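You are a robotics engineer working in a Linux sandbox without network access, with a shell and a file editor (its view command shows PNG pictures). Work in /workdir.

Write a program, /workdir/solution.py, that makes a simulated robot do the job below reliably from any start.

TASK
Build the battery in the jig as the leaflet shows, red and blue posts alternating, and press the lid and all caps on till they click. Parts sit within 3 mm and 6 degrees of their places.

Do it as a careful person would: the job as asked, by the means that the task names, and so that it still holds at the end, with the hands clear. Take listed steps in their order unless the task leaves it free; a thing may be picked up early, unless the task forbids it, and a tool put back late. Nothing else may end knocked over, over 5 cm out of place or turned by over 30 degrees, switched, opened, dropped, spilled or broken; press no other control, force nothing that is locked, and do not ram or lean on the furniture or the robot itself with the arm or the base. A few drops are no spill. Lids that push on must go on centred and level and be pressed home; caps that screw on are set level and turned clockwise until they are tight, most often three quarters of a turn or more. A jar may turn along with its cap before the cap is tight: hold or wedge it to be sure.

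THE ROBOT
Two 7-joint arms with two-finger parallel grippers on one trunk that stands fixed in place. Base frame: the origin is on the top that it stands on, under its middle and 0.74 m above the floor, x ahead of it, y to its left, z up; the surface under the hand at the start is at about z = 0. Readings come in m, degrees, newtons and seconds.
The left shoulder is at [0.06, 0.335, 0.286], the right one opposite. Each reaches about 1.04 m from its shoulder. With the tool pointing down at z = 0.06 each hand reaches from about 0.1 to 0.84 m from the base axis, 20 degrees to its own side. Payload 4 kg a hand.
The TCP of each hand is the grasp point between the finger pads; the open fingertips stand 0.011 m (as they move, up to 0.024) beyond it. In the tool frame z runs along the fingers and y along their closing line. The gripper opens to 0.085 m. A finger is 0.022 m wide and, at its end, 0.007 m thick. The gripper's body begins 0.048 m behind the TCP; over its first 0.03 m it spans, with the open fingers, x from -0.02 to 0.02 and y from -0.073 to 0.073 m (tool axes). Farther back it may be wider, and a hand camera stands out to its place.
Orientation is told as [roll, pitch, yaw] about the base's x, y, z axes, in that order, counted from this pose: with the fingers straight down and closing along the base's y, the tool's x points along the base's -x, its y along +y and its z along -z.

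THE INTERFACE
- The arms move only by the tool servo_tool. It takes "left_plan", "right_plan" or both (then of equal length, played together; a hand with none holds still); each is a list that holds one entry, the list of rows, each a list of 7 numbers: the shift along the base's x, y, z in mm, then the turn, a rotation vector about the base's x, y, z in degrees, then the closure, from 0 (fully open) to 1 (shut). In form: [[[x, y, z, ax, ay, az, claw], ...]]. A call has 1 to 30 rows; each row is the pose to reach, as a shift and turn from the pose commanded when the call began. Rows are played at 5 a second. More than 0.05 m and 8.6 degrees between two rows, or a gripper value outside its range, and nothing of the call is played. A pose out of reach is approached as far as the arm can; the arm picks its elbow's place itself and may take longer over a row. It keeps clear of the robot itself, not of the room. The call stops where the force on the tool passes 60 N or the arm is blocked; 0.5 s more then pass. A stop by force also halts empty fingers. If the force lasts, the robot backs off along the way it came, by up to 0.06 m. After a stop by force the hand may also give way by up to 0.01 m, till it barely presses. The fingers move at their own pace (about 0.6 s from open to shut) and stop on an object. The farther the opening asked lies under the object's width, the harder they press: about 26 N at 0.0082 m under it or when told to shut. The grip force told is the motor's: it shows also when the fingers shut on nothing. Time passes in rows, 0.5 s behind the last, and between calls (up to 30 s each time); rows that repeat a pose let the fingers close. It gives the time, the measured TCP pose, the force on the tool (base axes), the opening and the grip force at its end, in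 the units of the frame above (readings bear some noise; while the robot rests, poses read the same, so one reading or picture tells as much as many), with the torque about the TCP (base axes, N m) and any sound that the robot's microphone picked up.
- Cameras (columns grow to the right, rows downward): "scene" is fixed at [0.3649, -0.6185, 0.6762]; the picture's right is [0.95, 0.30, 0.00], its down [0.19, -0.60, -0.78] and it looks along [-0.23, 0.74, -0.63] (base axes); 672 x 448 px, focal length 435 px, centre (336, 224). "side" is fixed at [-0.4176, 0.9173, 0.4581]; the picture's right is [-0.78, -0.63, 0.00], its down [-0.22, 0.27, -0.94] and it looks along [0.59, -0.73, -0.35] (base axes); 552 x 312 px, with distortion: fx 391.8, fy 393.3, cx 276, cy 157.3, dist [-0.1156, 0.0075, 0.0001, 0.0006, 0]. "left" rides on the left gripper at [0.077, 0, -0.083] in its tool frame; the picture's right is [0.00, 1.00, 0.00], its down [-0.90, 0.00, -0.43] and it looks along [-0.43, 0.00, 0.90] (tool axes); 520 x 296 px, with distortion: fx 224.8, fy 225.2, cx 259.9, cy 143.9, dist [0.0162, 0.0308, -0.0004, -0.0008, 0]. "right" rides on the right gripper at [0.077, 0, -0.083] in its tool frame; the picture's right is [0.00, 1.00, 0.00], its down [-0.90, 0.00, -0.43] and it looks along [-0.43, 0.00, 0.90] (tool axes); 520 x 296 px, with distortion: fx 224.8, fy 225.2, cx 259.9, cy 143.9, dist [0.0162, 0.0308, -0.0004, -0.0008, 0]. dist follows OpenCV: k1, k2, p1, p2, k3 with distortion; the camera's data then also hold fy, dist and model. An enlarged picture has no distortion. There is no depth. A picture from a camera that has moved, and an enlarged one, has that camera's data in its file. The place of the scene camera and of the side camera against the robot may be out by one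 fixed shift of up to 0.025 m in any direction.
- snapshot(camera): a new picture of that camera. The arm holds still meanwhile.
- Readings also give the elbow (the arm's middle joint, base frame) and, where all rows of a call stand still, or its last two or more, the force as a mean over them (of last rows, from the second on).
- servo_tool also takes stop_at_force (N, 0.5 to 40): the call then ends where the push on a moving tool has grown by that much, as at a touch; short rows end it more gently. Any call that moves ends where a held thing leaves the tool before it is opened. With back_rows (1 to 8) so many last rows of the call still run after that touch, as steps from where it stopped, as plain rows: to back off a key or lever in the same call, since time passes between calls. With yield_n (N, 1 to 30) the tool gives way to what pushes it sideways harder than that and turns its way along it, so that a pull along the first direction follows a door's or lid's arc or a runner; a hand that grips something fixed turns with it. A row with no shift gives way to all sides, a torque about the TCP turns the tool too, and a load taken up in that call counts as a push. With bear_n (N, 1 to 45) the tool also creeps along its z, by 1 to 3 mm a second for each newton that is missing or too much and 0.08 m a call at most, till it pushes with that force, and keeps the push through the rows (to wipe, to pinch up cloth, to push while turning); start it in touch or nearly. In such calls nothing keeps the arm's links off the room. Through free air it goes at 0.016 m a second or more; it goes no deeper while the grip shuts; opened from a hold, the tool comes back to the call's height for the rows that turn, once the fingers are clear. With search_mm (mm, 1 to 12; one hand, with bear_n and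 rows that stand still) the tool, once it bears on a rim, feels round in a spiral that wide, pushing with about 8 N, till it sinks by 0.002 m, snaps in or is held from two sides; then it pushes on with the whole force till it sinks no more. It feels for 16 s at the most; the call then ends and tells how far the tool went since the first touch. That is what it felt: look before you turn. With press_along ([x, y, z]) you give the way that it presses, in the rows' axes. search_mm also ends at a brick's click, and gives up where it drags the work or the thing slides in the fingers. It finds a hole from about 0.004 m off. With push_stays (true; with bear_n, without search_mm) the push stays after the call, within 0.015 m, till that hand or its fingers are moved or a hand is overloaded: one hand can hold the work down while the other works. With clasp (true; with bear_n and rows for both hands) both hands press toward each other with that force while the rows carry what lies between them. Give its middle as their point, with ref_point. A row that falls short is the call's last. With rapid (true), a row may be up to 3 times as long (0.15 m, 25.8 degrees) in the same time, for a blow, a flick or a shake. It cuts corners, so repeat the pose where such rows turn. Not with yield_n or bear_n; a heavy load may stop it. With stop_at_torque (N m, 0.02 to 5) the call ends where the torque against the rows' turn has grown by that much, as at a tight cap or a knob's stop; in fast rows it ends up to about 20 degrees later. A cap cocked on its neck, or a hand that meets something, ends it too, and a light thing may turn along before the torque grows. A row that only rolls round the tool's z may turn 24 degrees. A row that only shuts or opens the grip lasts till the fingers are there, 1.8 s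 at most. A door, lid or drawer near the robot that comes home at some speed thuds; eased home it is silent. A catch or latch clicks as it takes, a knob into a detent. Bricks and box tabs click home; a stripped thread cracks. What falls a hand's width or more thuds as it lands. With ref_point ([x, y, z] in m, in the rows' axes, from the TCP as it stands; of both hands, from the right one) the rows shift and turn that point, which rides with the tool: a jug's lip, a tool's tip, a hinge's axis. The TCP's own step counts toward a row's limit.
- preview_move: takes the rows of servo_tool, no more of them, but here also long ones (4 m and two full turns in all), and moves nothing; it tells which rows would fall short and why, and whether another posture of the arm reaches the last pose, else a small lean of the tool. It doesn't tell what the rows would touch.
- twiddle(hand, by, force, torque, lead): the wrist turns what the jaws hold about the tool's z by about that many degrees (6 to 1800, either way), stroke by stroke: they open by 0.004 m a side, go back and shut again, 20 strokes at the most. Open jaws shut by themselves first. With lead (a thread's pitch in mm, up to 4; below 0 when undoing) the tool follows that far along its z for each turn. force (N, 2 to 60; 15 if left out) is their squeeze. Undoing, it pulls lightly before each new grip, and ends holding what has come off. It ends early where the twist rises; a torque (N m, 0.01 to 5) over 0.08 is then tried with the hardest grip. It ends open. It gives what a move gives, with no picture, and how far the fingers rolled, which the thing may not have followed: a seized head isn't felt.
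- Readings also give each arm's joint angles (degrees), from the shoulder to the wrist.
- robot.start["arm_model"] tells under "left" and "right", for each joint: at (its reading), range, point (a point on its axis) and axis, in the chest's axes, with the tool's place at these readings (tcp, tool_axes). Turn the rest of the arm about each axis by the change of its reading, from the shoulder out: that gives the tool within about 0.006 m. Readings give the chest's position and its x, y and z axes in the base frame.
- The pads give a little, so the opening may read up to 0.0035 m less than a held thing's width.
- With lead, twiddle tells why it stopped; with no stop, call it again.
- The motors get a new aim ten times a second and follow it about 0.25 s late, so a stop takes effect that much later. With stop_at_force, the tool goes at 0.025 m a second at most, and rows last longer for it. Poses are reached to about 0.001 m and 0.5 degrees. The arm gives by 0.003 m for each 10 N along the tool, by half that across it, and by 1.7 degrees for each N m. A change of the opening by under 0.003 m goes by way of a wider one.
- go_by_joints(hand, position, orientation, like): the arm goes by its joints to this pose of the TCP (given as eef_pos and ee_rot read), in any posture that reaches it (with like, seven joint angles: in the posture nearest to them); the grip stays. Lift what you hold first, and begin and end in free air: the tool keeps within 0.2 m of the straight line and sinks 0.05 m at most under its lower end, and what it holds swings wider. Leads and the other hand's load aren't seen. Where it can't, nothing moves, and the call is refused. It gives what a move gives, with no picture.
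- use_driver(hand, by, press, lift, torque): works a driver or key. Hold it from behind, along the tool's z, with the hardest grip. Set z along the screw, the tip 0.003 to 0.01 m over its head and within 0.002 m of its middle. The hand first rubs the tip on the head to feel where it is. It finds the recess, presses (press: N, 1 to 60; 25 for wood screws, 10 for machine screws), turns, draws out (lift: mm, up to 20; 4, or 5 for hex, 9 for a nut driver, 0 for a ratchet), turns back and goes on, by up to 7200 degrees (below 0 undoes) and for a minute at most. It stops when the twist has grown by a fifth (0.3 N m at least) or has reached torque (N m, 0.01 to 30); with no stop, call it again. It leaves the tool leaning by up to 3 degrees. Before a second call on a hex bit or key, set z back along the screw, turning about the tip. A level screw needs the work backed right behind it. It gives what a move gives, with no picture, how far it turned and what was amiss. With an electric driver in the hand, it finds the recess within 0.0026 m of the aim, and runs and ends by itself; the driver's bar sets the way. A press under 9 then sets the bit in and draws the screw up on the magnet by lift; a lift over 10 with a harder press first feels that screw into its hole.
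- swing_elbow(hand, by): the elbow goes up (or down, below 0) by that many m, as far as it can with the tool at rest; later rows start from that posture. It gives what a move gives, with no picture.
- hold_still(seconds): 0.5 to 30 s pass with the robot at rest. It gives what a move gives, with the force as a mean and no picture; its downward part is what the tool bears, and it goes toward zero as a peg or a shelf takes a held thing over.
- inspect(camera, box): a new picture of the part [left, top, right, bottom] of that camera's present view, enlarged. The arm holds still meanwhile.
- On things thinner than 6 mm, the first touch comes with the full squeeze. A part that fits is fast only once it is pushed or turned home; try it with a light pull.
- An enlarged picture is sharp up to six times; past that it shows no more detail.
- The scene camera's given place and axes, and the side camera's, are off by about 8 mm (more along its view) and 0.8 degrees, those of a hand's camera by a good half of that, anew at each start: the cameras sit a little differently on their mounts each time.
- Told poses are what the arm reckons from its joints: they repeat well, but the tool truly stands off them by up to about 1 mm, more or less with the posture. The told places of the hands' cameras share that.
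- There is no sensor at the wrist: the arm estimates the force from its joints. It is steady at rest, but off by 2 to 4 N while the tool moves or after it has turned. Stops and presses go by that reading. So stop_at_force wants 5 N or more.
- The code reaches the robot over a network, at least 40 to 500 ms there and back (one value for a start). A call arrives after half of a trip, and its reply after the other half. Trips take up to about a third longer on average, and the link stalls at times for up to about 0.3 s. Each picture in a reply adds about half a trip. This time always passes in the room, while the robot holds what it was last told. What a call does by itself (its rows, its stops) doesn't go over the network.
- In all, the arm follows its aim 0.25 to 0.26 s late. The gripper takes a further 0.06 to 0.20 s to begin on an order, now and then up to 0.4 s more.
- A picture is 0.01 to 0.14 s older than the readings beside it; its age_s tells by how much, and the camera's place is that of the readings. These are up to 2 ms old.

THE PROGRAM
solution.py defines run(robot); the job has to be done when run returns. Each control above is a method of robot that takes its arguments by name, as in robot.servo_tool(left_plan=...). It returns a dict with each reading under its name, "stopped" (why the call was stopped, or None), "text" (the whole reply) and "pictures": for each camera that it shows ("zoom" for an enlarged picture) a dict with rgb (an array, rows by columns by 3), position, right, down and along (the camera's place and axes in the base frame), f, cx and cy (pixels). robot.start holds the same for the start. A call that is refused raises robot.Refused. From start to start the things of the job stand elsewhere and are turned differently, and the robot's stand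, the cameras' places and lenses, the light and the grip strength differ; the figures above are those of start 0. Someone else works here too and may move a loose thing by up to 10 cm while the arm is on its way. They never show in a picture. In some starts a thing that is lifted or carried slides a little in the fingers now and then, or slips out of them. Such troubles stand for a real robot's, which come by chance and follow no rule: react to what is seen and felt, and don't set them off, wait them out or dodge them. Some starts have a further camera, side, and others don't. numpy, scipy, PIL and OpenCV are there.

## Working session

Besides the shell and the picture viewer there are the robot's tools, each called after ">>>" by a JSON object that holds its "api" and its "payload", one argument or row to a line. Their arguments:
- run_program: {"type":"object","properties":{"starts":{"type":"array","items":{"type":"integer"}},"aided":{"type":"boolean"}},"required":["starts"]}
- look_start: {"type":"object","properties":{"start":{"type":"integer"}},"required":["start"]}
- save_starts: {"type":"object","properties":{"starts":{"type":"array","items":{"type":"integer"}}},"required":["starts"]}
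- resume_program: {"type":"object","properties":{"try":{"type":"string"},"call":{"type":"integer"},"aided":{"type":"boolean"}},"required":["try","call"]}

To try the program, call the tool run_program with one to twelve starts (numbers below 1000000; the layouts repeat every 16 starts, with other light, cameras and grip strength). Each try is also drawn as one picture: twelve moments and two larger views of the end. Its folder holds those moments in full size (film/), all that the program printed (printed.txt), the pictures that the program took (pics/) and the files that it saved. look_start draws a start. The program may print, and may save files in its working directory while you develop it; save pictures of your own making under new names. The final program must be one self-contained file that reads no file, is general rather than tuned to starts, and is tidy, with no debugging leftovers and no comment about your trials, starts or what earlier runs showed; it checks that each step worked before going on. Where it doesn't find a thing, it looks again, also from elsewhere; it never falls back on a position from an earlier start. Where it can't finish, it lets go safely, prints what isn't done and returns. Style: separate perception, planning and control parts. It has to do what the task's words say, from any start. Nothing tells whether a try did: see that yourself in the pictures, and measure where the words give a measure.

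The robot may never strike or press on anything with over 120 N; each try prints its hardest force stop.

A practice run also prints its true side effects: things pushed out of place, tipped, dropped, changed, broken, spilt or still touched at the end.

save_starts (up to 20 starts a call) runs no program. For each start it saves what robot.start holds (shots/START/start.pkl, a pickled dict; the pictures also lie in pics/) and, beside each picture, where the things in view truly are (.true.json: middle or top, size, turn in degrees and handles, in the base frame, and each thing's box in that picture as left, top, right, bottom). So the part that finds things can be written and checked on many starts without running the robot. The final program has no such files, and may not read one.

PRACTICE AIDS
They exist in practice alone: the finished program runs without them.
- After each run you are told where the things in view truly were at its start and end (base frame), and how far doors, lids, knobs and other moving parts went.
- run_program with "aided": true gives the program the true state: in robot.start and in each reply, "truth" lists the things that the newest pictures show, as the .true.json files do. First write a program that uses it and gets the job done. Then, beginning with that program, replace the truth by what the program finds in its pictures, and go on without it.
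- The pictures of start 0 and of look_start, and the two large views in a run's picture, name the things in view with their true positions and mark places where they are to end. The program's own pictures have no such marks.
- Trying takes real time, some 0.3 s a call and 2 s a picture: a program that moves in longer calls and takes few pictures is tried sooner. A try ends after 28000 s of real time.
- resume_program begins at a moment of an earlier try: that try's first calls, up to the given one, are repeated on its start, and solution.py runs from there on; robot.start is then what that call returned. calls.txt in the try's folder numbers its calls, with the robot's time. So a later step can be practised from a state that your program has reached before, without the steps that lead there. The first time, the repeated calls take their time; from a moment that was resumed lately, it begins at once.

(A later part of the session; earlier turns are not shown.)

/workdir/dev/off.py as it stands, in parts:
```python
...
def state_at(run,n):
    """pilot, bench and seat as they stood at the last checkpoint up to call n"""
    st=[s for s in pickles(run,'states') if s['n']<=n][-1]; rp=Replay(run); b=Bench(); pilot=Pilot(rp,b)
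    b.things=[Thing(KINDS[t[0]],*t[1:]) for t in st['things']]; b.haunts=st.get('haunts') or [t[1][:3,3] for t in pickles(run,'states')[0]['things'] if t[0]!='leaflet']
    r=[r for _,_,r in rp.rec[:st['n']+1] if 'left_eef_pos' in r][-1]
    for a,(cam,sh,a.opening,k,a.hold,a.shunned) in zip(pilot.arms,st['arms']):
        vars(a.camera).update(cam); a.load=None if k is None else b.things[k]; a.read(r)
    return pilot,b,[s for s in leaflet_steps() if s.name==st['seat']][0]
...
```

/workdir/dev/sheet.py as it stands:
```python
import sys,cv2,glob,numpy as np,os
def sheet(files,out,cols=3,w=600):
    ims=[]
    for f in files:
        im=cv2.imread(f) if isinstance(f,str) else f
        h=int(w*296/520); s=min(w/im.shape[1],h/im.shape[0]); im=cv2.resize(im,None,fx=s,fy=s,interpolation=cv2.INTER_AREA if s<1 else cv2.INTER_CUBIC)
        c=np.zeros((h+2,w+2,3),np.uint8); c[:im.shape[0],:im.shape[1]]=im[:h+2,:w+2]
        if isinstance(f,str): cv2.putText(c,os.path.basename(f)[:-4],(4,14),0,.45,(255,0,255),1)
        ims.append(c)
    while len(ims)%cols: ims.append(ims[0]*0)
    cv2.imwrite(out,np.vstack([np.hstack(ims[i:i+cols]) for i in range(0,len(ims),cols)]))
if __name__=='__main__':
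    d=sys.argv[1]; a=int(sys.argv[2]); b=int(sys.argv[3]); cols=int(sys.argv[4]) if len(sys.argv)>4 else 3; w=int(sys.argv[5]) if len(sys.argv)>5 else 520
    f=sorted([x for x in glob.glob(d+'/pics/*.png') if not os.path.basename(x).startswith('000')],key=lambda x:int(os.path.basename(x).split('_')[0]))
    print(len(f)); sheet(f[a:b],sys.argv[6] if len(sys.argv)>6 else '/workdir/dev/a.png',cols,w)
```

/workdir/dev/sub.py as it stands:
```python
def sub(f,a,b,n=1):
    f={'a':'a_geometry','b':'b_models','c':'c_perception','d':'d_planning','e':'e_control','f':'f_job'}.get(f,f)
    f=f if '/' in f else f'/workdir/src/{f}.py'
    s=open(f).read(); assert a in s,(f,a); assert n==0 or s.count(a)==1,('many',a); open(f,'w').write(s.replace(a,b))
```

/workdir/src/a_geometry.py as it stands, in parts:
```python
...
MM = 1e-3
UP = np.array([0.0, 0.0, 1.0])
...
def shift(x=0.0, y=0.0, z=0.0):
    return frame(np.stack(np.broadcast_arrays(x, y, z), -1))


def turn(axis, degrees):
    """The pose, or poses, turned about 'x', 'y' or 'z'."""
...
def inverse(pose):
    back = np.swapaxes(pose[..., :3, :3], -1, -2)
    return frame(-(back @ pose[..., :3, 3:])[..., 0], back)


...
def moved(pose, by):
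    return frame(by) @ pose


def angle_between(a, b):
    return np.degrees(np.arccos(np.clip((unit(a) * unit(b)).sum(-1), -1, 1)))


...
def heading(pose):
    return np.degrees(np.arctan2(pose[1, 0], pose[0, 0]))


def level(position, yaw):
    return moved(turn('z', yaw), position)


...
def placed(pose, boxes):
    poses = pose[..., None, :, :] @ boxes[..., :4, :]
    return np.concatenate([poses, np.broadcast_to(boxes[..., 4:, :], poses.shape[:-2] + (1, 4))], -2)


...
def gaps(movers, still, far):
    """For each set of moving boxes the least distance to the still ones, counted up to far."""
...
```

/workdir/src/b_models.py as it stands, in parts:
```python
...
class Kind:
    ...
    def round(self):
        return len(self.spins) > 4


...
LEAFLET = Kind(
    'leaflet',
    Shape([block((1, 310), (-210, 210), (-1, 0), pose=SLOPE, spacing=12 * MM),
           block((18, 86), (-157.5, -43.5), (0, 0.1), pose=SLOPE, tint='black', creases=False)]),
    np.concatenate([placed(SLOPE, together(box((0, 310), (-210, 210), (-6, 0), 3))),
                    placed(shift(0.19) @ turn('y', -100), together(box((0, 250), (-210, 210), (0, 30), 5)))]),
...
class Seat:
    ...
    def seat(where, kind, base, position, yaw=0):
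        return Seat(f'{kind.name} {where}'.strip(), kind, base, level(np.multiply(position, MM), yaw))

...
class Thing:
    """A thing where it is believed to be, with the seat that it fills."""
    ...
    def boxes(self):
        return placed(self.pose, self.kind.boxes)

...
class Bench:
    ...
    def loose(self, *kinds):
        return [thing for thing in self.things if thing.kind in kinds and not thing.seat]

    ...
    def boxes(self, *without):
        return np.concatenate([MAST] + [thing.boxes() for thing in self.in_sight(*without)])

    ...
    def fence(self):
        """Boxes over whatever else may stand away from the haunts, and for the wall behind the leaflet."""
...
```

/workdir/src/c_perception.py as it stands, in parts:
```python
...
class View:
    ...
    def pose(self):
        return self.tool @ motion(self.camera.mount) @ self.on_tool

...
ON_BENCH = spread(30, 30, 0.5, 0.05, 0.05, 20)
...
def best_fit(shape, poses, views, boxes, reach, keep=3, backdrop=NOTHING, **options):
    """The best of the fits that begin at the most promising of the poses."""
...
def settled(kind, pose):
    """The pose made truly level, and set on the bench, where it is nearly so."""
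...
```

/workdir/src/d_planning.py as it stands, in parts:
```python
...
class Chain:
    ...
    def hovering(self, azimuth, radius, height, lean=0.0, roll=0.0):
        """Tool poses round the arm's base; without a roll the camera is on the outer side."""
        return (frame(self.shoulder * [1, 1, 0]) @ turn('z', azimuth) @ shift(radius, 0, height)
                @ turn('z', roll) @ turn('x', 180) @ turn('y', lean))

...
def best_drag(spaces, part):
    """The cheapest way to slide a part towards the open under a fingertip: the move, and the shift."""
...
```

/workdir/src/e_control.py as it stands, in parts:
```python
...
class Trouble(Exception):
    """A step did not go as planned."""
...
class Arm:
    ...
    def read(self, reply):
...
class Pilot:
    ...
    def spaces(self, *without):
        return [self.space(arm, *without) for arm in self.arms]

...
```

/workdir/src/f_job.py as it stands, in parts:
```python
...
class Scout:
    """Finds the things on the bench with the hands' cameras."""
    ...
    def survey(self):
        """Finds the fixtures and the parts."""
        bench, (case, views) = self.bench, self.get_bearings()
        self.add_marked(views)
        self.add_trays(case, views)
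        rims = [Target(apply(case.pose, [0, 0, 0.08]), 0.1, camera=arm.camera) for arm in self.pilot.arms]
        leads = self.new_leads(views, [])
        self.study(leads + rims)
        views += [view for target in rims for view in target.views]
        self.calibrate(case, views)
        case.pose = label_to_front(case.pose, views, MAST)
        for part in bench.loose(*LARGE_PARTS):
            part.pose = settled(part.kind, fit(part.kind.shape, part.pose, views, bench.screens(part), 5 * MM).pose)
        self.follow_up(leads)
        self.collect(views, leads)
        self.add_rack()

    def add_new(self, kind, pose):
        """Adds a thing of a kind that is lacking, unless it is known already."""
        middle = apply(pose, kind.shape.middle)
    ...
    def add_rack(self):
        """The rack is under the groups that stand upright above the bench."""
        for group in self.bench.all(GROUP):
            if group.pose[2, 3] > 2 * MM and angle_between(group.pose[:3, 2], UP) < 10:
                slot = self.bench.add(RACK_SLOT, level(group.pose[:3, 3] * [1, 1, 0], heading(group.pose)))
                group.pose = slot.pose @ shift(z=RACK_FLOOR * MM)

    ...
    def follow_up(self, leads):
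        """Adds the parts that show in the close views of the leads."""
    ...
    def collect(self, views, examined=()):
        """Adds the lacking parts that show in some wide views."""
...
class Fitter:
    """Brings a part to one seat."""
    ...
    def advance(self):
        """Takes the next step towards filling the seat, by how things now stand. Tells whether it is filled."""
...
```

```bash
cd /workdir && cat > /tmp/e.py <<'E'
exec(open('dev/sub.py').read())
sub('f','''        self.follow_up(leads)
        self.collect(views, leads)
        self.add_rack()
''','''        self.add_rack()
        self.follow_up(leads)
        self.collect(views, leads)
''')
E
python3 /tmp/e.py; cat > dev/t21.py <<'E'
# plan chains for fallen large parts
import sys; sys.path.insert(0,'dev')
from off import *
from off import _p
run,n=sys.argv[1],int(sys.argv[2]); pilot,b,seat=state_at(run,n); K=seat.kind; rng=np.random.default_rng(int(sys.argv[3])); sc=Scout(pilot,b)
for t in b.loose(K): b.things.remove(t)
given=[eval(a) for a in sys.argv[5:]]
for i in range(int(sys.argv[4])):
    while True:
        r=rng.integers(len(K.rests)>1,len(K.rests)); P=level([rng.uniform(.05,.5),b.things[0].pose[1,3]+rng.uniform(-.45,.45),0],rng.uniform(0,360))@K.rests[r]
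        if i<len(given): P=given[i]; break
        if gaps(placed(P,K.boxes)[None],np.concatenate([b.boxes(),b.fence(),*[a.chain.column for a in pilot.arms]]),.01)[0]>0: break
    part=Thing(K,P); b.things.append(part); b.haunts.append(P[:3,3]); F=Fitter(pilot,sc,b,seat); out=[]; t0=time.time(); m0=part.middle
    def take(arm,part,tool,w):
        out.append(f'{arm.side[0]}{w*1e3:.0f}/{angle_between(tool[:3,2],-UP):.0f}'); arm.load,arm.hold,arm.width=part,inverse(tool)@part.pose,w
    def put(arm,tool,base):
        out.append(('SEAT' if base else 'bench')+f'/{angle_between(tool[:3,2],-UP):.0f}'); part.pose=settled(K,moved(tool@arm.hold,-(0 if base else 4*MM)*UP)); arm.load=None
    def drag(part):
        m,s=best_drag(pilot.spaces(part),part)
        if s is not None: out.append('drag'); part.pose=moved(part.pose,s); raise Trouble('')
    F.take,F.put,F.drag=take,put,drag
    for _ in range(12):
        try:
            if F.advance(): break
        except Trouble: pass
        except Exception as e: out.append('FAIL '+repr(e)[:50]); break
    for a in pilot.arms: a.load=None
    print((m0*1e3).round(),round(heading(P)),*out,round(time.time()-t0),flush=True); b.things.remove(part); b.haunts.pop()
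E
(timeout 570 python3 dev/t21.py 027_start43 336 0 14 "level([.2506,.6293,0],-127.4)@GROUP.rests[1]" "level([.2506,.6293,0],-127.4)@GROUP.rests[2]" "level([.437,-.193,0],-91)@GROUP.rests[3]" > /tmp/a.txt 2>&1 &); timeout 570 python3 dev/t21.py 027_start49 250 1 14; sleep 3; cat /tmp/a.txt
```

```text
[333.  30.  10.] 100 r78/5 bench/5 l53/65 SEAT/25 15
[302. 282.  10.] -139 r78/20 bench/70 r53/0 SEAT/0 13
[ 52. 162.  39.] -53 r20/15 bench/75 r53/0 SEAT/0 9
[306. 263.  39.] 53 l20/30 bench/60 r53/0 SEAT/0 14
[ 373. -299.   39.] 29 l20/15 bench/75 r53/0 SEAT/0 10
[305. 335.  39.] 152 l20/15 bench/75 r53/0 SEAT/0 9
[308. 263.  39.] -98 r20/15 bench/75 r53/0 SEAT/0 14
[320. 269.  10.] 106 r78/30 bench/30 l53/60 SEAT/30 15
[ 414. -308.   39.] 141 r20/30 bench/60 r53/0 SEAT/0 8
[ 443. -394.   39.] 109 r20/30 bench/60 r53/0 SEAT/0 8
[345. -90.  10.] -75 r78/5 bench/5 l53/65 SEAT/25 12
[490.  -7.  39.] -81 FAIL Hopeless('no hand gets at a plate group') 10
[330.  27.  39.] 57 l20/15 bench/75 r53/0 SEAT/0 8
[ 402. -169.   39.] 48 r20/5 bench/5 r20/30 bench/60 r53/0 SEAT/0 12
[216. 656.  10.] -127 l53/60 SEAT/30 11
[285. 603.  10.] -127 l78/25 bench/65 r53/0 SEAT/0 11
[ 436. -236.   39.] -91 r20/30 bench/60 r53/0 SEAT/0 9
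[286. 591.  10.] -24 l78/30 bench/60 r53/0 SEAT/0 15
[435.  -3.  10.] -44 l78/5 bench/5 r78/25 bench/65 r53/0 SEAT/0 21
[ 438. -108.   39.] -10 l20/30 bench/60 r53/0 SEAT/0 14
[415. 539.  39.] 96 l20/10 bench/10 l20/30 bench/60 r53/0 SEAT/0 12
[ 492. -226.   39.] -57 r20/15 bench/75 r53/0 SEAT/0 9
[298. 290.  39.] -69 l20/75 bench/15 r53/0 SEAT/0 11
[302. 646.  39.] 133 l20/30 bench/60 r53/0 SEAT/0 8
[275. 582.  39.] 16 l20/30 bench/60 r53/0 SEAT/0 7
[280. 501.  39.] 4 l20/15 bench/75 r53/0 SEAT/0 10
[397. 632.  39.] 46 l20/30 bench/60 r53/0 SEAT/0 9
```

```bash
cd /workdir && sed -n '/TROUBLE a vent cap is not where/,$p' runs/027_start40/log.txt | grep ' add \|slid out\|take\|DONE' | cut -c1-140 | head -24; grep -B6 'slid out' runs/027_start40/log.txt | grep ' go \|reply' | cut -c1-130
```

```text
1192s #554 add vent cap [261.5 -91.0 11.0 yaw -57.1 tilt 180.0] 
1192s #554 take left vent cap [102.4 -32.9 11.0 yaw 170.3 tilt 0.0] w 18 lean 15 in tool [-5.2 -0.  27.6]
1251s #576 fill DONE vent cap of cell 4 clicks 5 cpu 6.0
1251s #576 take left vent cap [261.5 -91.0 11.0 yaw -57.1 tilt 180.0] w 18 lean 25 in tool [-1.9  0.  19.1]
1291s #588 take left vent cap [340.4 -174.5 9.0 yaw 0.0 tilt 90.0] w 18 lean 15 in tool [-12.3  -0.   21.9]
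1321s #603 fill DONE vent cap of cell 5 clicks 6 cpu 17.3
1343s #607 __init__ TROUBLE a vent cap has been slid out of a corner 
1374s #622 add vent cap [9.0 283.5 9.0 yaw 124.5 tilt 90.0] 
1401s #627 __init__ TROUBLE a vent cap has been slid out of a corner 
1426s #640 add vent cap [4.6 282.6 9.0 yaw 124.8 tilt 90.0] 
1467s #650 __init__ TROUBLE a vent cap has been slid out of a corner 
1496s #666 add vent cap [2.0 281.8 9.0 yaw 127.9 tilt 90.0] 
1533s #674 __init__ TROUBLE a vent cap has been slid out of a corner 
1569s #692 add vent cap [-7.7 274.4 9.0 yaw -41.4 tilt 90.0] 
1607s #701 __init__ TROUBLE a vent cap has been slid out of a corner 
1639s #717 add vent cap [-8.4 267.1 8.9 yaw 152.7 tilt 61.1] 
1639s #717 take left vent cap [-8.4 267.1 8.9 yaw 152.7 tilt 61.1] w 18 lean 53 in tool [-12.3   0.   22.1]
1699s #737 take left vent cap [378.4 -55.6 9.0 yaw -89.6 tilt 90.0] w 18 lean 15 in tool [-12.3   0.   21.9]
1731s #755 fill DONE vent cap of cell 6 clicks 7 cpu 71.0
1731s #755 take right red terminal cap [288.9 -88.3 8.5 yaw -70.2 tilt 0.0] w 19 lean 15 in tool [ 0.4  0.  19.2]
1771s #773 fill DONE red terminal cap clicks 8 cpu 1.4
1771s #773 take left blue terminal cap [199.4 -274.9 8.5 yaw 114.9 tilt 0.0] w 19 lean 15 in tool [ 0.4  0.  19.2]
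1820s #794 fill DONE blue terminal cap clicks 9 cpu 1.4
1334s #604 go left [22.1 224.4 67.8 yaw 15.0 tilt 125.9] q [ 83  49  -3 125  -8  59 -94] 
1338s #605   reply [0.012, 0.2636, 0.0352] F [1.2, -0.2, 2.4] w 0.0 stopped in row 16 (left hand): the force on the tool changed b
1372s #619 go right [114.3 188.1 250.1 yaw 54.0 tilt 179.6] q [ 88  32   8  74  -4  75 -27] 
1374s #621 go right [295.0 17.8 250.2 yaw 26.0 tilt 179.6] q [ 69  18  18  96  -7  67 -23] 
1391s #624 go right [42.2 239.2 73.6 yaw -135.0 tilt 131.9] q [  81   48   16  110  -96   53 -123] cpu 0.5
1395s #625   reply [0.0166, 0.2675, 0.0366] F [0.7, -0.8, 1.6] w 0.0 stopped in row 17 (right hand): the force on the tool changed
1448s #644 go right [290.1 -728.2 350.0 yaw -29.8 tilt 179.6] q [-40  22  32  74 -11  88  40] 
1458s #647 go left [18.1 225.2 68.1 yaw 15.1 tilt 125.9] q [  77   50  -13  125   -2   58 -103] cpu 0.7
1461s #648   reply [0.0075, 0.264, 0.035] F [-0.3, 0.4, 1.8] w 0.0 stopped in row 16 (left hand): the force on the tool changed by
1516s #669 go right [290.1 -728.6 350.8 yaw 89.8 tilt 179.9] q [-52  20  12  74  -4  86 154] 
1524s #671 go left [14.8 229.6 73.8 yaw 15.0 tilt 131.9] q [  68   47  -27  130    6   54 -116] cpu 0.8
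1528s #672   reply [0.0043, 0.2656, 0.0367] F [0.2, -0.9, 0.2] w 0.0 stopped in row 17 (left hand): the force on the tool changed 
1588s #695 go right [289.9 -728.0 350.5 yaw 89.8 tilt 179.9] q [-40  21  31  74 -11  87 160] 
1598s #698 go left [4.3 232.3 78.4 yaw 14.8 tilt 138.1] q [  77   39  -18  134   -3   48 -107] 
1601s #699   reply [-0.0044, 0.2645, 0.0383] F [-1.0, 0.8, 1.7] w 0.0 stopped in row 15 (left hand): the force on the tool changed
```

```bash
cd /workdir && ls && wc -l src/*.py && cat build.py && awk 'length>120{print FILENAME": "FNR": "length}' src/*.py
```

```text
build.py
dev
pics
runs
shots
solution.py
src
start0
   286 src/a_geometry.py
   298 src/b_models.py
   497 src/c_perception.py
   369 src/d_planning.py
   266 src/e_control.py
   407 src/f_job.py
  2123 total
import glob,sys
text='\n\n\n'.join(open(f).read().strip('\n') for f in sorted(glob.glob('/workdir/src/*.py')))+'\n'
if 'final' not in sys.argv:
    text+='\n\n'+open('/workdir/dev/wrap.py').read()
    for a in sys.argv[1:]: text+='\n\n'+open(f'/workdir/dev/{a}.py').read()
open('/workdir/solution.py','w').write(text); compile(text,'s','exec'); print(text.count('\n'),'lines')
src/b_models.py: 41: 121
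src/d_planning.py: 18: 121
src/d_planning.py: 290: 121
src/f_job.py: 138: 124
```

```bash
cd /workdir && cat src/f_job.py
```

```text
# ======================================================================================================
# The job
# ======================================================================================================

class Hopeless(Exception):
    """The job cannot be carried on."""


class Scout:
    """Finds the things on the bench with the hands' cameras."""

    ARCS = (0.34, 0.42, 0.28, 0.5)

    def __init__(self, pilot, bench):
        self.pilot, self.bench = pilot, bench
        self.missing = []

    def sweep(self, radius):
        """Wide views from an arc round each arm's base."""
        views = []
        for arm in self.pilot.arms:
            roll = -120 * np.sign(arm.posture[5])
            tools = arm.chain.hovering(np.arange(-84, 109, 24) * arm.chain.outward, radius, Pilot.HIGH, 25, roll)
            for tool in tools[self.pilot.space(arm).clearance(tools, OPEN_HAND, 0.02) > 0.01]:
                if self.pilot.reach_viewpoint(arm, tool):
                    views.append(self.pilot.look(arm))
        return views

    def study(self, targets):
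        """Takes enlarged views of each target from several sides."""
        pilot, failures = self.pilot, 0
        while failures < 4 and (wanting := [target for target in targets if len(target.views) < target.wanted]):
            offers = []
            for arm in pilot.arms:
                boxes = np.concatenate([self.bench.boxes(), pilot.other(arm).body()])
                value, tool, shown = best_viewpoint(pilot.space(arm), arm.camera, wanting, boxes)
                offers.append((value * (1 if arm is pilot.busy else 0.3), arm, tool, shown))
            value, arm, tool, shown = max(offers, key=lambda offer: offer[0])
            if not shown:
                return
            if pilot.reach_viewpoint(arm, tool):
                for target in shown:
                    target.views.append(pilot.look(arm, target.point, target.radius))
            else:
                failures += 1

    def calibrate(self, case, views):
        """Finds where the case is and, from that, how the cameras are turned. Tells whether all views agree."""
        for reach in (8 * MM, 3 * MM):
            pose = level(case.pose[:3, 3] * [1, 1, 0], heading(case.pose))
            found = fit(CASE.shape, pose, views, np.concatenate([MAST, placed(pose, JIG)]), reach, ON_BENCH,
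                        cameras=[arm.camera for arm in self.pilot.arms])
            case.pose = found.pose
        return found.support > 0.6

    def get_bearings(self):
        """Sweeps till the cameras are set right and agree on the case. Gives the case and the views."""
        views = []
        for radius in self.ARCS:
            views += self.sweep(radius)
            if all([set_up_camera([view for view in views if view.camera is arm.camera], arm.width)
                    for arm in self.pilot.arms]):
                case = Thing(CASE, find_case(views).pose)
                if self.calibrate(case, views):
                    return self.bench.add(CASE, case.pose), views
        raise Hopeless('the case is not to be seen')

    def survey(self):
        """Finds the fixtures and the parts."""
        bench, (case, views) = self.bench, self.get_bearings()
        self.add_marked(views)
        self.add_trays(case, views)
        rims = [Target(apply(case.pose, [0, 0, 0.08]), 0.1, camera=arm.camera) for arm in self.pilot.arms]
        leads = self.new_leads(views, [])
        self.study(leads + rims)
        views += [view for target in rims for view in target.views]
        self.calibrate(case, views)
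        case.pose = label_to_front(case.pose, views, MAST)
        for part in bench.loose(*LARGE_PARTS):
            part.pose = settled(part.kind, fit(part.kind.shape, part.pose, views, bench.screens(part), 5 * MM).pose)
        self.add_rack()
        self.follow_up(leads)
        self.collect(views, leads)

    def add_new(self, kind, pose):
        """Adds a thing of a kind that is lacking, unless it is known already."""
        middle = apply(pose, kind.shape.middle)
        if self.bench.lacks(kind) and all(norm(other.middle - middle) > 8 * MM for other in self.bench.all(kind)):
            self.bench.add(kind, settled(kind, pose))

    def add_marked(self, views):
        for kind in filter(self.bench.lacks, (LEAFLET, *LARGE_PARTS)):
            for found in find_marked(kind, views, self.bench.in_sight(), self.bench.boxes()):
                self.add_new(kind, found.pose)

    def add_trays(self, case, views):
        for kind in (CAP_TRAY, LINK_TRAY):
            found = find_tray(kind, views, case.pose, self.bench.boxes())
            if found.support > 0.25:
                self.bench.add(kind, found.pose)

    def add_rack(self):
        """The rack is under the groups that stand upright above the bench."""
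        for group in self.bench.all(GROUP):
            if group.pose[2, 3] > 2 * MM and angle_between(group.pose[:3, 2], UP) < 10:
                slot = self.bench.add(RACK_SLOT, level(group.pose[:3, 3] * [1, 1, 0], heading(group.pose)))
                group.pose = slot.pose @ shift(z=RACK_FLOOR * MM)

    def new_leads(self, views, examined):
        """The likeliest spots for the lacking parts, as targets to study."""
        bench, leads = self.bench, []
        for tint, (kinds, radius) in itertools.product(HUES, ((LARGE_PARTS, 0.1), (SMALL_PARTS, 0.035))):
            kinds = [kind for kind in kinds if tint in kind.marks]
            if lacking := sum(kind.count - len(bench.all(kind)) for kind in kinds):
                done = [lead for lead in examined + leads if lead.kinds == kinds]
                rated = [(spot.votes - 5 * away, spot) for spot in find_spots(views, tint, bench.in_sight(), 0.9)
                         if (away := min(norm(thing.middle - spot.point) for thing in bench.things)) < 0.5
                         and all(norm(lead.point - spot.point) > radius / 3 for lead in done)]
                leads += [Target(spot.point, radius, spot=spot, kinds=kinds)
                          for _, spot in sorted(rated, key=lambda pair: -pair[0])[:lacking]]
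        return leads

    def follow_up(self, leads):
        """Adds the parts that show in the close views of the leads."""
        for lead in leads:
            if any(map(self.bench.lacks, lead.kinds)):
                find, needed = (find_small, 0.6) if lead.kinds[0] in SMALL_PARTS else (find_large, 0.66)
                kind, found = find(lead.kinds, lead.spot, lead.views, self.bench)
                if found.support > needed:
                    self.add_new(kind, found.pose)

    def track_leaflet(self, views):
        """Finds the leaflet anew, as it stands loose and may have been shifted."""
        for leaflet in self.bench.all(LEAFLET):
            x, y, yaw = np.mgrid[-2:3, -1:2, -2:3].reshape(3, -1)
            stayed, shifted = (best_fit(LEAFLET.shape, poses, views, self.bench.boxes(leaflet), reach, freedom=ON_BENCH)
                               for poses, reach in (([leaflet.pose], 2 * MM),
                                                    (leaflet.pose @ shift(0.02 * x, 0.02 * y) @ turn('z', 5 * yaw), 0.015)))
            if shifted.support > max(stayed.support + 0.2, 0.66):
                leaflet.pose = settled(LEAFLET, shifted.pose)

    def collect(self, views, examined=()):
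        """Adds the lacking parts that show in some wide views."""
        self.track_leaflet(views)
        self.add_marked(views)
        examined = list(examined)
        for _ in range(3):
            leads = self.new_leads(views, examined)
            self.study(leads)
            self.follow_up(leads)
            examined += leads

    def forget(self, part):
        self.bench.things.remove(part)
        self.missing.append(part)

    def look_for(self, part):
        """Looks round the place where a part was lost, then at that very place, then all over the bench."""
        bench, kind, point = self.bench, part.kind, part.middle
        low, high = bounds(bench.boxes())
        under = ((low < point) & (high > point))[:, :2].all(1) & (high[:, 2] < 0.14)
        target = Target(np.r_[point[:2], high[under, 2].max(initial=0)], 0.15)
        self.study([target])
        self.collect(target.views)
        if bench.lacks(kind) and target.views:
            found = fit(kind.shape, part.pose, target.views, bench.boxes(), 5 * MM, backdrop=bench.backdrop(kind))
            if found.support > 0.75:
                self.add_new(kind, found.pose)
        if bench.lacks(kind):
            self.collect(self.sweep(self.ARCS[0]))

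    def search(self, kind):
        """Looks for the parts that were lost, and all over the bench while none of this kind is known."""
        while self.missing:
            self.look_for(self.missing.pop())
        for radius in np.roll(self.ARCS, -1):
            if not self.bench.loose(kind):
                self.collect(self.sweep(radius))
        if not self.bench.loose(kind):
            raise Hopeless(f'no {kind.name} is to be seen')

    def refit(self, arm, thing, likely, freedom, about=None, possible=()):
        """A thing's pose in one picture from where the hand is, if it shows near a likely or a possible one."""
        shape, bench = thing.kind.shape, self.bench
        view = self.pilot.look(arm, thing.middle, shape.radius + 0.012)
        backdrop = np.concatenate([bench.backdrop(thing.kind, thing), placed(arm.tool, arm.hand()[:len(FINGERS)])])
        pose, needed = None, 0.6
        for poses in (likely, possible):
            if len(poses) and needed < 0.83:
                found = best_fit(shape, poses, [view], bench.screens(thing), 5 * MM, 8, backdrop, freedom=freedom,
                                 about=about)
                if found.support > needed:
                    pose = without_spin(found.pose, thing.pose) if thing.kind.round else found.pose
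                needed = max(found.support + 0.08, 0.64)
        return pose

    def check(self, arm, part, *other_poses):
        """Makes sure that a part lies before the hand about as believed."""
        x, y = np.mgrid[-8:9:4, -8:9:4].reshape(2, -1) * MM
        pose = self.refit(arm, part, [part.pose, *other_poses], spread(6, 6, 0.3, 0.3, 0.3, 10),
                          possible=shift(x, y) @ part.pose)
        if pose is None:
            raise Lost(part, 'is not where it was')
        part.pose = settled(part.kind, pose)

    def check_hold(self, arm):
        """Finds how the part lies in the fingers; it may have slid or turned between them."""
        part, pinch = arm.load, arm.tool @ shift(z=fingertip(arm.width) - 4 * MM)
        x, z, swung, twisted = np.c_[np.mgrid[-8:9:4, -8:9:4, -60:61:10, 0:1].reshape(4, -1),
                                     np.mgrid[-4:5:4, -4:5:4, -10:11:10, -18:19:6].reshape(4, -1)]
        slid = pinch @ shift(x * MM, 0, z * MM) @ turn('y', swung) @ inverse(pinch) @ part.pose @ turn('z', twisted)
        pose = self.refit(arm, part, [part.pose], spread(2, 1, 2, 1.5, 8, 1.5), pinch, slid)
        if pose is not None:
            part.pose, arm.hold = pose, inverse(arm.tool) @ pose
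        return pose is not None

    def check_base(self, arm, base):
        """Tells the motion by which the case or the lid seems off its believed pose, as this arm now stands."""
        pose = self.refit(arm, base, [base.pose], spread(3, 3, 0.5, 0.05, 0.05, 2))
        return np.eye(4) if pose is None else pose @ inverse(base.pose)


class Fitter:
    """Brings a part to one seat."""

    STEPS = 30
    EASY, AWKWARD = 8.0, 16.0

    def __init__(self, pilot, scout, bench, seat):
        self.pilot, self.scout, self.bench, self.seat = pilot, scout, bench, seat
        self.kind, self.place = seat.kind, bench.place_of(seat)
        self.detours = None
        self.clicks, self.pressings, self.fumbles, self.doubts = pilot.clicks, 0, 0, 0

    def fill(self):
        if not any(self.attempt(self.advance) for _ in range(self.STEPS)):
            raise Hopeless(f'the {self.seat.name} does not go in')

    def attempt(self, step, *arguments):
        try:
            return step(*arguments)
        except (Trouble, self.pilot.robot.Refused) as trouble:
            print(f'{self.seat.name}: {trouble}')
            self.detours = None
            if isinstance(trouble, Lost):
                self.scout.forget(trouble.part)

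    def advance(self):
        """Takes the next step towards filling the seat, by how things now stand. Tells whether it is filled."""
        for arm in self.pilot.arms:
            if arm.load:
                return self.deliver(arm)
        self.scout.search(self.kind)
        part = min(self.bench.loose(self.kind), key=lambda part: distance(part.pose, self.place))
        if self.kind.press and part.within(self.place, 6 * MM, self.kind.rise - 4 * MM, 15):
            self.pressings += 1
            self.secure(part)
            filled = self.pilot.clicks > self.clicks or self.pressings > 2 and part.within(self.place)
        else:
            filled = part.within(self.place)
        if filled:
            part.seat = self.seat
        return filled or self.fetch()

    def ways(self, detours, *without):
        """The ways straight to the seat, or also those by a new grip on the bench."""
        spaces = self.pilot.spaces(*without)
        if not detours:
            return Ways(self.kind, [self.place], spaces)
        if not self.detours:
            self.detours = Ways(self.kind, [self.place, *resting_poses(self.kind, self.bench, spaces)], spaces)
        return self.detours

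    def fetch(self):
        """Picks up a part that lies loose on the battery, or else the one that is easiest to bring to the seat."""
        parts = self.bench.loose(self.kind)
        astray = [part for part in parts if self.bench.on_battery(part)]
        for detours, step, good in ((False, 15, self.EASY), (True, 15, self.AWKWARD), (True, 5, np.inf)):
            ways = self.ways(detours, *astray)
            move = min((best_move(self.pilot.spaces(part), part, grips_for(self.kind, step), ways.onward)
                        for part in astray or parts), key=lambda move: move.cost)
            if move.cost < good:
                self.fumbles += 1
                if self.fumbles % 5 == 0:
                    self.drag(move.part)
                return self.take(self.pilot.arms[move.arm], move.part, move.tool, move.width)
        self.drag((astray or parts)[0])
        raise Hopeless(f'no hand gets at a {self.kind.name}')

    def drag(self, part):
        """Slides a part out of a corner where the fingers cannot close on it, if there is a way."""
        move, slide = best_drag(self.pilot.spaces(part), part)
        if move.cost == np.inf:
            return
        arm = self.pilot.arms[move.arm]
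        arm.opening = 0.0
        with self.pilot.visit(arm, move.tool, move.tool @ BACK):
            arm.feel(move.tool, then_down=0.012)
            pressing = moved(arm.tool, -3 * MM * UP)
            arm.feel(pressing, moved(pressing, slide), force=20.0)
        arm.feel(arm.tool @ BACK)
        raise Lost(part, 'has been slid out of a corner')

    def take(self, arm, part, tool, width):
        grip, space = inverse(part.pose) @ tool, self.pilot.space(arm, part)
        arm.opening = wide = width + 2 * finger_spare(space, tool, width)
        with self.pilot.visit(arm, tool, tool @ BACK):
            self.scout.check(arm, part)
            planned, tool = tool, part.pose @ grip
            if distance(planned, tool) > 6 * MM or turn_between(planned, tool) > 8:
                return
            arm.feel(tool @ shift(z=-0.025), tool)
            if distance(arm.tool, tool) > 2.5 * MM:
                raise Trouble('the fingers met something on their way to the part')
            arm.set_fingers(0.0)
            if abs((found := arm.width) - width) > 3.5 * MM:
                arm.set_fingers(wide)
                raise Lost(part, 'has gone') if found < 3 * MM else Trouble('the fingers did not close as planned')
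            arm.load, arm.hold = part, inverse(arm.tool) @ part.pose
            if arm.feel(moved(tool, free_lift(space, tool, arm.hand(), part) * UP), force=20.0):
                arm.let_go(wide)
                raise Trouble('the part does not come up')
        self.fumbles = self.doubts = 0

    def deliver(self, arm):
        """Takes the held part to the seat, or to the bench for a new grip."""
        for detours, good in ((False, self.EASY), (True, np.inf)):
            offers = self.ways(detours).places(self.pilot.space(arm), arm.hold, arm.width)
            cost, k, tool = min(offers[self.doubts >= 3:], default=(np.inf, 0, None))
            if cost < good and self.doubts < 6:
                return self.put(arm, tool, None if k else self.bench.all(self.seat.base)[0])
        raise Lost(self.pilot.set_aside(arm), 'was held badly and has been set down')

    def put(self, arm, tool, base):
        """Sets the held part into the seat on its base, or on the bench if no base is given."""
        part, goal = arm.load, tool @ arm.hold
        with self.pilot.visit(arm, tool, moved(tool, (self.kind.rise + HOVER) * UP)):
            self.doubts += 1
            if not self.scout.check_hold(arm) and base:
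                raise Trouble('the part does not show in the fingers as it should')
            seeming = self.scout.check_base(arm, base) if base else np.eye(4)
            planned, tool = tool, seeming @ goal @ inverse(arm.hold)
            if distance(planned, tool) > 8 * MM or turn_between(planned, tool) > 8:
                return
            self.lower(arm, tool, base)
            if base and self.kind.press and self.pilot.clicks <= self.clicks:
                arm.push(self.kind.press)
            spare = finger_spare(self.pilot.space(arm), arm.tool, arm.width)
            arm.let_go(arm.width + 2 * np.clip(spare, 2.5 * MM, 4.5 * MM))
        part.pose = settled(self.kind, moved(seeming @ goal, (part.pose[2, 3] - goal[2, 3]) * UP))
        arm.glide(arm.tool @ BACK)
        self.scout.check(arm, part, seeming @ goal)
        part.pose = inverse(seeming) @ part.pose

    def lower(self, arm, tool, base):
        """Lowers the held part till it bears, and makes sure that it has entered its seat."""
        rise = self.kind.rise
        if not arm.feel(moved(tool, (rise + HOVER / 2) * UP), moved(tool, rise * UP)):
            arm.feel(moved(tool, (rise - 2 * MM) * UP), moved(tool, 3 * MM * UP), then_down=0.012)
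        if base and arm.tool[2, 3] - tool[2, 3] > 8 * MM:
            arm.feel_round(10.0)
        if arm.tool[2, 3] - tool[2, 3] > 8 * MM:
            raise Trouble('the part came down on something')

    def secure(self, part):
        """Presses the part, and the earlier ones that may have come loose under it, while a click is missing."""
        earlier = [other for other in self.bench.things if other.seat and other.kind.press]
        parts = [part] + sorted(earlier, key=lambda other: other.kind is not LID)
        for harder, other in itertools.product((2, 10, 2), parts):
            if self.pilot.clicks < len(parts):
                self.press(other, other.kind.press + harder * min(self.pressings, 2))

    def press(self, part, force):
        """Presses a part home with the shut fingertips, if a hand gets at it."""
        move = best_press(self.pilot.spaces(part), part)
        if move.cost == np.inf:
            return
        arm = self.pilot.arms[move.arm]
        arm.opening = 0.0
        with self.pilot.visit(arm, move.tool, move.tool @ BACK):
            arm.feel(moved(move.tool, 3 * MM * UP), then_down=0.015)
            arm.push(force)
            part.pose = moved(part.pose, (arm.tool[2, 3] - move.tool[2, 3] + MM) * UP)
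        arm.glide(move.tool @ BACK)
        self.scout.check(arm, part, level(part.pose[:3, 3], heading(part.pose)))


def run(robot):
    bench, steps = Bench(), leaflet_steps()
    pilot = Pilot(robot, bench)
    scout = Scout(pilot, bench)
    try:
        pilot.get_ready()
        scout.survey()
        for _ in range(2 * len(steps)):
            if empty := bench.empty(steps):
                Fitter(pilot, scout, bench, empty[0]).fill()
    except (Hopeless, Trouble, robot.Refused) as reason:
        print(f'Stopped: {reason}.')
    pilot.withdraw()
    silent = sum(seat.kind.press > 0 for seat in steps) - pilot.clicks
    if empty := bench.empty(steps):
        print(f'Not done: {", ".join(seat.name for seat in empty)}.')
    elif silent > 0:
        print(f'Not done: all parts are in place, but {silent} of the lid and caps gave no lasting click.')
    else:
        print('The battery is built.')
```

```bash
cd /workdir && sed -n 39,43p src/b_models.py; echo ---; sed -n 16,20p src/d_planning.py; echo ---; sed -n 287,293p src/d_planning.py; cat dev/wrap.py
```

```text
    """How the fingers look to the hand's camera."""
    tip, inner = fingertip(width) / MM, width / MM / 2
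    side = [(10.8, tip - 37)] + [(6.6 + 4.2 * np.cos(a), tip - 4.2 + 4.2 * np.sin(a)) for a in np.arange(7) * np.pi / 12]
    pad = np.array([(s * x, inner + y, z) for x, z in side for s in (-1, 1) for y in (-0.1, 6.7)]) * MM
    return Shape([solid for s in (-1, 1) for solid in (
---
        self.column = placed(frame(shoulder * [1, 1, 0]), COLUMN)
        lattice = self.hovering(*np.array(list(itertools.product(
            range(-112, 113, 14), (0.22, 0.32, 0.42, 0.52, 0.62), (0.16, 0.25, 0.35), (0, 25), range(-150, 151, 60)))).T)
        self.viewpoints = lattice[self.slack(self.posture(lattice)) > 10]

---
    """The poses in which a part can be set down for a new grip."""
    poses = np.array([level(point + 4 * MM * UP, yaw) @ rest
                      for point in roomy_places(kind, bench, spaces) for rest in kind.rests
                      for yaw in ([0] if kind.round and abs(rest[2, 2]) > 0.9 else range(0, 360, 45))]).reshape(-1, 4, 4)
    return poses[gaps(placed(poses, kind.boxes), spaces[0].obstacles, 4 * MM) > 3 * MM]


# ---------------- development wrapper (not part of the final file)
import os, sys, pickle, time, traceback
np.set_printoptions(precision=4, suppress=True, linewidth=190)
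_S = dict(t=0.0, n=0, pics=0, truth={})
def _p(T): 
    return f"[{T[0,3]*1e3:.1f} {T[1,3]*1e3:.1f} {T[2,3]*1e3:.1f} yaw {heading(T):.1f} tilt {angle_between(T[:3,2],UP):.1f}]"
def log(*a): print(f"{_S['t']:.0f}s #{_S['n']}", *a, file=_S.get('log', sys.stdout))
class _Rec:
    def __init__(s, robot):
        s.r = robot; s.start = robot.start; s.Refused = robot.Refused; s.f = open('rec.pkl', 'wb'); s.put('start', {}, robot.start)
    def put(s, name, kw, r):
        r = dict(r); r['pictures'] = {k: dict(p, rgb=cv2.imencode('.png', p['rgb'])[1]) for k, p in r.get('pictures', {}).items()}
        pickle.dump((name, kw, r), s.f); s.f.flush()
    def __getattr__(s, name):
        def call(**kw):
            _S['n'] += 1
            try: r = getattr(s.r, name)(**kw)
            except s.Refused as e:
                log('REFUSED', name, e); s.put(name, kw, {'refused': str(e)}); raise
            s.put(name, kw, r); _S['t'] = r.get('time', _S['t'])
            extra = [l for l in r['text'].split('\n') if not l.startswith(('left_', 'right_', 'chest', 'time', 'left joints', 'right joints'))]
            if name == 'servo_tool' and extra:
                side = 'left' if 'left_plan' in kw else 'right'
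                log('  reply', r[side + '_eef_pos'], 'F', r[side + '_ft_force'], 'w', r[side + '_grip_width'], ' | '.join(extra)[:230])
            elif name in ('swing_elbow', 'go_by_joints'): log('  ' + name, kw['hand'], r[kw['hand'] + '_joint angles'])
            return r
        return call
def _spy(owner, name, show):
    old = owner[name] if isinstance(owner, dict) else getattr(owner, name)
    def new(*a, **k):
        t = time.process_time(); r = old(*a, **k); m = show(r, *a, **k)
        if m: log(name, m, f'cpu {time.process_time()-t:.1f}' if time.process_time() - t > .5 else '')
        return r
    owner.__setitem__(name, new) if isinstance(owner, dict) else setattr(owner, name, new)
_G = globals()
_spy(Bench, 'add', lambda r, *a: f'{r.kind.name} {_p(r.pose)}')
_spy(Pilot, 'go', lambda r, s, arm, goal: f'{arm.side} {_p(arm.tool)} q {np.round(arm.joints).astype(int)}')
_spy(_G, 'find_case', lambda r, *a: f'{_p(r.pose)} {r.support:.2f}')
_spy(Scout, 'calibrate', lambda r, s, c, v: str([(a.camera.mount * 1e3).round(2) for a in s.pilot.arms]))
_spy(_G, 'find_marked', lambda r, k, *a: f'{k.name} {[round(float(f.support), 2) for f in r]}')
_spy(_G, 'find_small', lambda r, k, spot, views, *a: f'{spot.tint} {np.rint(spot.point * 1e3)} views {[v.n for v in views]} ' + (f'{r[0].name} {_p(r[1].pose)} {r[1].support:.2f}' if r[0] else 'none'))
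def _tag(v, *a): v.n = _S['n']
_spy(Pilot, 'look', _tag)
_spy(Trouble, '__init__', lambda r, s, m: 'TROUBLE ' + m)
def _truth(s, arm, thing):
    if 'truth' not in s.pilot.robot.start or thing.kind is CASE: return ''
    T = s.pilot.robot.snapshot(camera=arm.side).get('truth') or []
    T = [t for t in T if t['name'].split()[-1] == thing.kind.name.split()[-1]]
    if not T: return ' no truth'
    t = min(T, key=lambda t: norm(t['centre'] - thing.middle))
    return f" err {((thing.middle - t['centre']) * 1e3).round(1)} true tilt {t['tilt']} yaw {t['yaw']}"
_refit = Scout.refit
def _refit2(s, arm, thing, *a, **k):
    old = thing.pose; r = _refit(s, arm, thing, *a, **k); new = old if r is None else r; d = step_of(inverse(arm.tool) @ new @ inverse(old) @ arm.tool)
    log('  refit', 'held' if thing is arm.load else '', thing.kind.name, f"sup {_S['sup']:.2f}", 'NONE' if r is None else _p(new), 'moved', ((new - old)[:3, 3] * 1e3).round(1), np.degrees(d[3:]).round(1), _truth(s, arm, Thing(thing.kind, new)))
    with open('fits.pkl', 'ab') as f: pickle.dump((_S['view'], s.bench.things.index(thing), thing is arm.load, [(t.kind.name, t.pose, t.seat and t.seat.name) for t in s.bench.things], a, k, r), f)
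    return r
Scout.refit = _refit2
_spy(Pilot, 'look', lambda v, *a: _S.update(view=v.n))
_spy(_G, 'best_fit', lambda r, *a, **k: _S.update(sup=r.support))
def _before(owner, name, show):
    old = getattr(owner, name)
    def new(*a, **k):
        m = show(*a, **k)
        if m: log(name, m)
        return old(*a, **k)
    setattr(owner, name, new)
_before(Fitter, 'take', lambda s, arm, part, tool, w: f'{arm.side} {part.kind.name} {_p(part.pose)} w {w*1e3:.0f} lean {angle_between(tool[:3,2],-UP):.0f} in tool {((inverse(tool) @ part.pose)[:3,3]*1e3).round(1)}')
_before(Fitter, 'put', lambda s, arm, tool, base: f'{arm.side} {"seat" if base else "bench"} {_p(tool @ arm.hold)} lean {angle_between(tool[:3,2],-UP):.0f}')
_spy(Fitter, 'lower', lambda r, s, arm, tool, base: f'off {((arm.tool - tool)[:3, 3] * 1e3).round(1)}')
_spy(Arm, 'set_fingers', lambda r, arm, o: f'{o*1e3:.1f} -> {arm.width*1e3:.1f} F {arm.force}')
def _save(s):
    seat = s.seat
    st = dict(things=[(t.kind.name, t.pose, t.seat and t.seat.name) for t in s.bench.things], seat=seat.name, seen=[(t.kind.name, t.pose) for t in s.scout.missing], clicks=s.pilot.clicks, haunts=s.bench.haunts,
              arms=[(vars(a.camera), a.chain.shoulder, a.opening, s.bench.things.index(a.load) if a.load else None, a.hold, a.shunned) for a in s.pilot.arms], tools=[a.tool for a in s.pilot.arms], n=_S['n'])
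    with open('states.pkl', 'ab') as f: pickle.dump(st, f)
    return seat.name
_before(Fitter, 'advance', _save)
_spy(Fitter, 'fill', lambda r, s: f'DONE {s.seat.name} clicks {s.pilot.clicks}')
_before(Fitter, 'press', lambda s, part, F: f'{part.kind.name} {_p(part.pose)} {F} N')
def _resume(robot):
    """when resumed at a checkpoint of an earlier try, take over its state"""
    import glob
    pos = np.array([robot.start[s + '_eef_pos'] for s in ('left', 'right')]); best = None
    for fn in sorted(glob.glob('/workdir/runs/*/states.pkl')):
        with open(fn, 'rb') as f:
            while True:
                try: st = pickle.load(f)
                except Exception: break
                e = np.abs(pos - [t[:3, 3] for t in st['tools']]).max()
                if fn.split('_start')[-1].split('/')[0].split('_')[0] == os.getcwd().split('_start')[-1].split('_')[0] and (best is None or e < best[0] - 1e-5): best = (e, st, fn)
    e, st, fn = best; _S['n'] = st['n']; log('resumed', fn, e)
    first = pickle.load(open(fn.replace('states', 'rec'), 'rb'))[2]
    for k in ('arm_model',): robot.start.setdefault(k, first[k])
    robot.start['pictures'] = {s: dict(rgb=np.zeros((9, 9, 3)), position=[0, 0, 0], right=[1, 0, 0], down=[0, 1, 0], along=[0, 0, 1], f=1, cx=1, cy=1) for s in ('left', 'right')}
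    kinds = {k.name: k for k in [CASE, RACK_SLOT, LINK_TRAY, CAP_TRAY, LEAFLET] + PARTS}
    def survey(s):
        s.bench.things[:] = [Thing(kinds[n], p, next((x for x in steps if x.name == f), f)) for n, p, f in st['things']]; s.missing = [Thing(kinds[n], p) for n, p in st['seen']]; s.pilot.arms[0].clicks = st['clicks']; s.bench.haunts = st.get('haunts') or [t[1][:3, 3] for t in pickle.load(open(fn, 'rb'))['things'] if t[0] != 'leaflet']
        for a, (cam, sh, a.opening, k, a.hold, a.shunned) in zip(s.pilot.arms, st['arms']):
            vars(a.camera).update(cam); a.load = None if k is None else s.bench.things[k]
        log('calibrate', str([(a.camera.mount * 1e3).round(2) for a in s.pilot.arms]))
    Scout.survey = survey; Pilot.get_ready = lambda s: None
    steps = leaflet_steps(); _G['leaflet_steps'] = lambda: steps[[s.name for s in steps].index(st['seat']):]
_run = run
def run(robot):
    _S['log'] = open('log.txt', 'w', buffering=1)
    try:
        if robot.start.get('time', 1) > 0: _resume(robot)
        _run(_Rec(robot))
    except BaseException: log(traceback.format_exc()); raise
    log('END cpu', round(time.process_time()))
```

```bash
cd /workdir && cat > /tmp/e1.py <<'EOF'
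exec(open('dev/sub.py').read())
sub('b','''    side = [(10.8, tip - 37)] + [(6.6 + 4.2 * np.cos(a), tip - 4.2 + 4.2 * np.sin(a)) for a in np.arange(7) * np.pi / 12]
''','''    corner = [(6.6 + 4.2 * np.cos(a), tip - 4.2 + 4.2 * np.sin(a)) for a in np.arange(7) * np.pi / 12]
    side = [(10.8, tip - 37), *corner]
''')
sub('d','''        lattice = self.hovering(*np.array(list(itertools.product(
            range(-112, 113, 14), (0.22, 0.32, 0.42, 0.52, 0.62), (0.16, 0.25, 0.35), (0, 25), range(-150, 151, 60)))).T)
''','''        stations = itertools.product(range(-112, 113, 14), (0.22, 0.32, 0.42, 0.52, 0.62), (0.16, 0.25, 0.35), (0, 25),
                                     range(-150, 151, 60))
        lattice = self.hovering(*np.array(list(stations)).T)
''')
sub('d','''                      for yaw in ([0] if kind.round and abs(rest[2, 2]) > 0.9 else range(0, 360, 45))]).reshape(-1, 4, 4)
''','''                      for yaw in ([0] if kind.round and abs(rest[2, 2]) > 0.9 else range(0, 360, 45))])
    poses = poses.reshape(-1, 4, 4)
''')
sub('f','''            stayed, shifted = (best_fit(LEAFLET.shape, poses, views, self.bench.boxes(leaflet), reach, freedom=ON_BENCH)
                               for poses, reach in (([leaflet.pose], 2 * MM),
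                                                    (leaflet.pose @ shift(0.02 * x, 0.02 * y) @ turn('z', 5 * yaw), 0.015)))
''','''            nearby, screens = leaflet.pose @ shift(0.02 * x, 0.02 * y) @ turn('z', 5 * yaw), self.bench.boxes(leaflet)
            stayed = best_fit(LEAFLET.shape, [leaflet.pose], views, screens, 2 * MM, freedom=ON_BENCH)
            shifted = best_fit(LEAFLET.shape, nearby, views, screens, 0.015, freedom=ON_BENCH)
''')
EOF
python3 /tmp/e1.py && python3 build.py && awk 'length>120{print FILENAME": "FNR": "length}' src/*.py; df -h /workdir | tail -1; du -sh runs
```

```text
2249 lines
/dev/vda        252G  6.0G   76G   8% /
4.5G	runs
```

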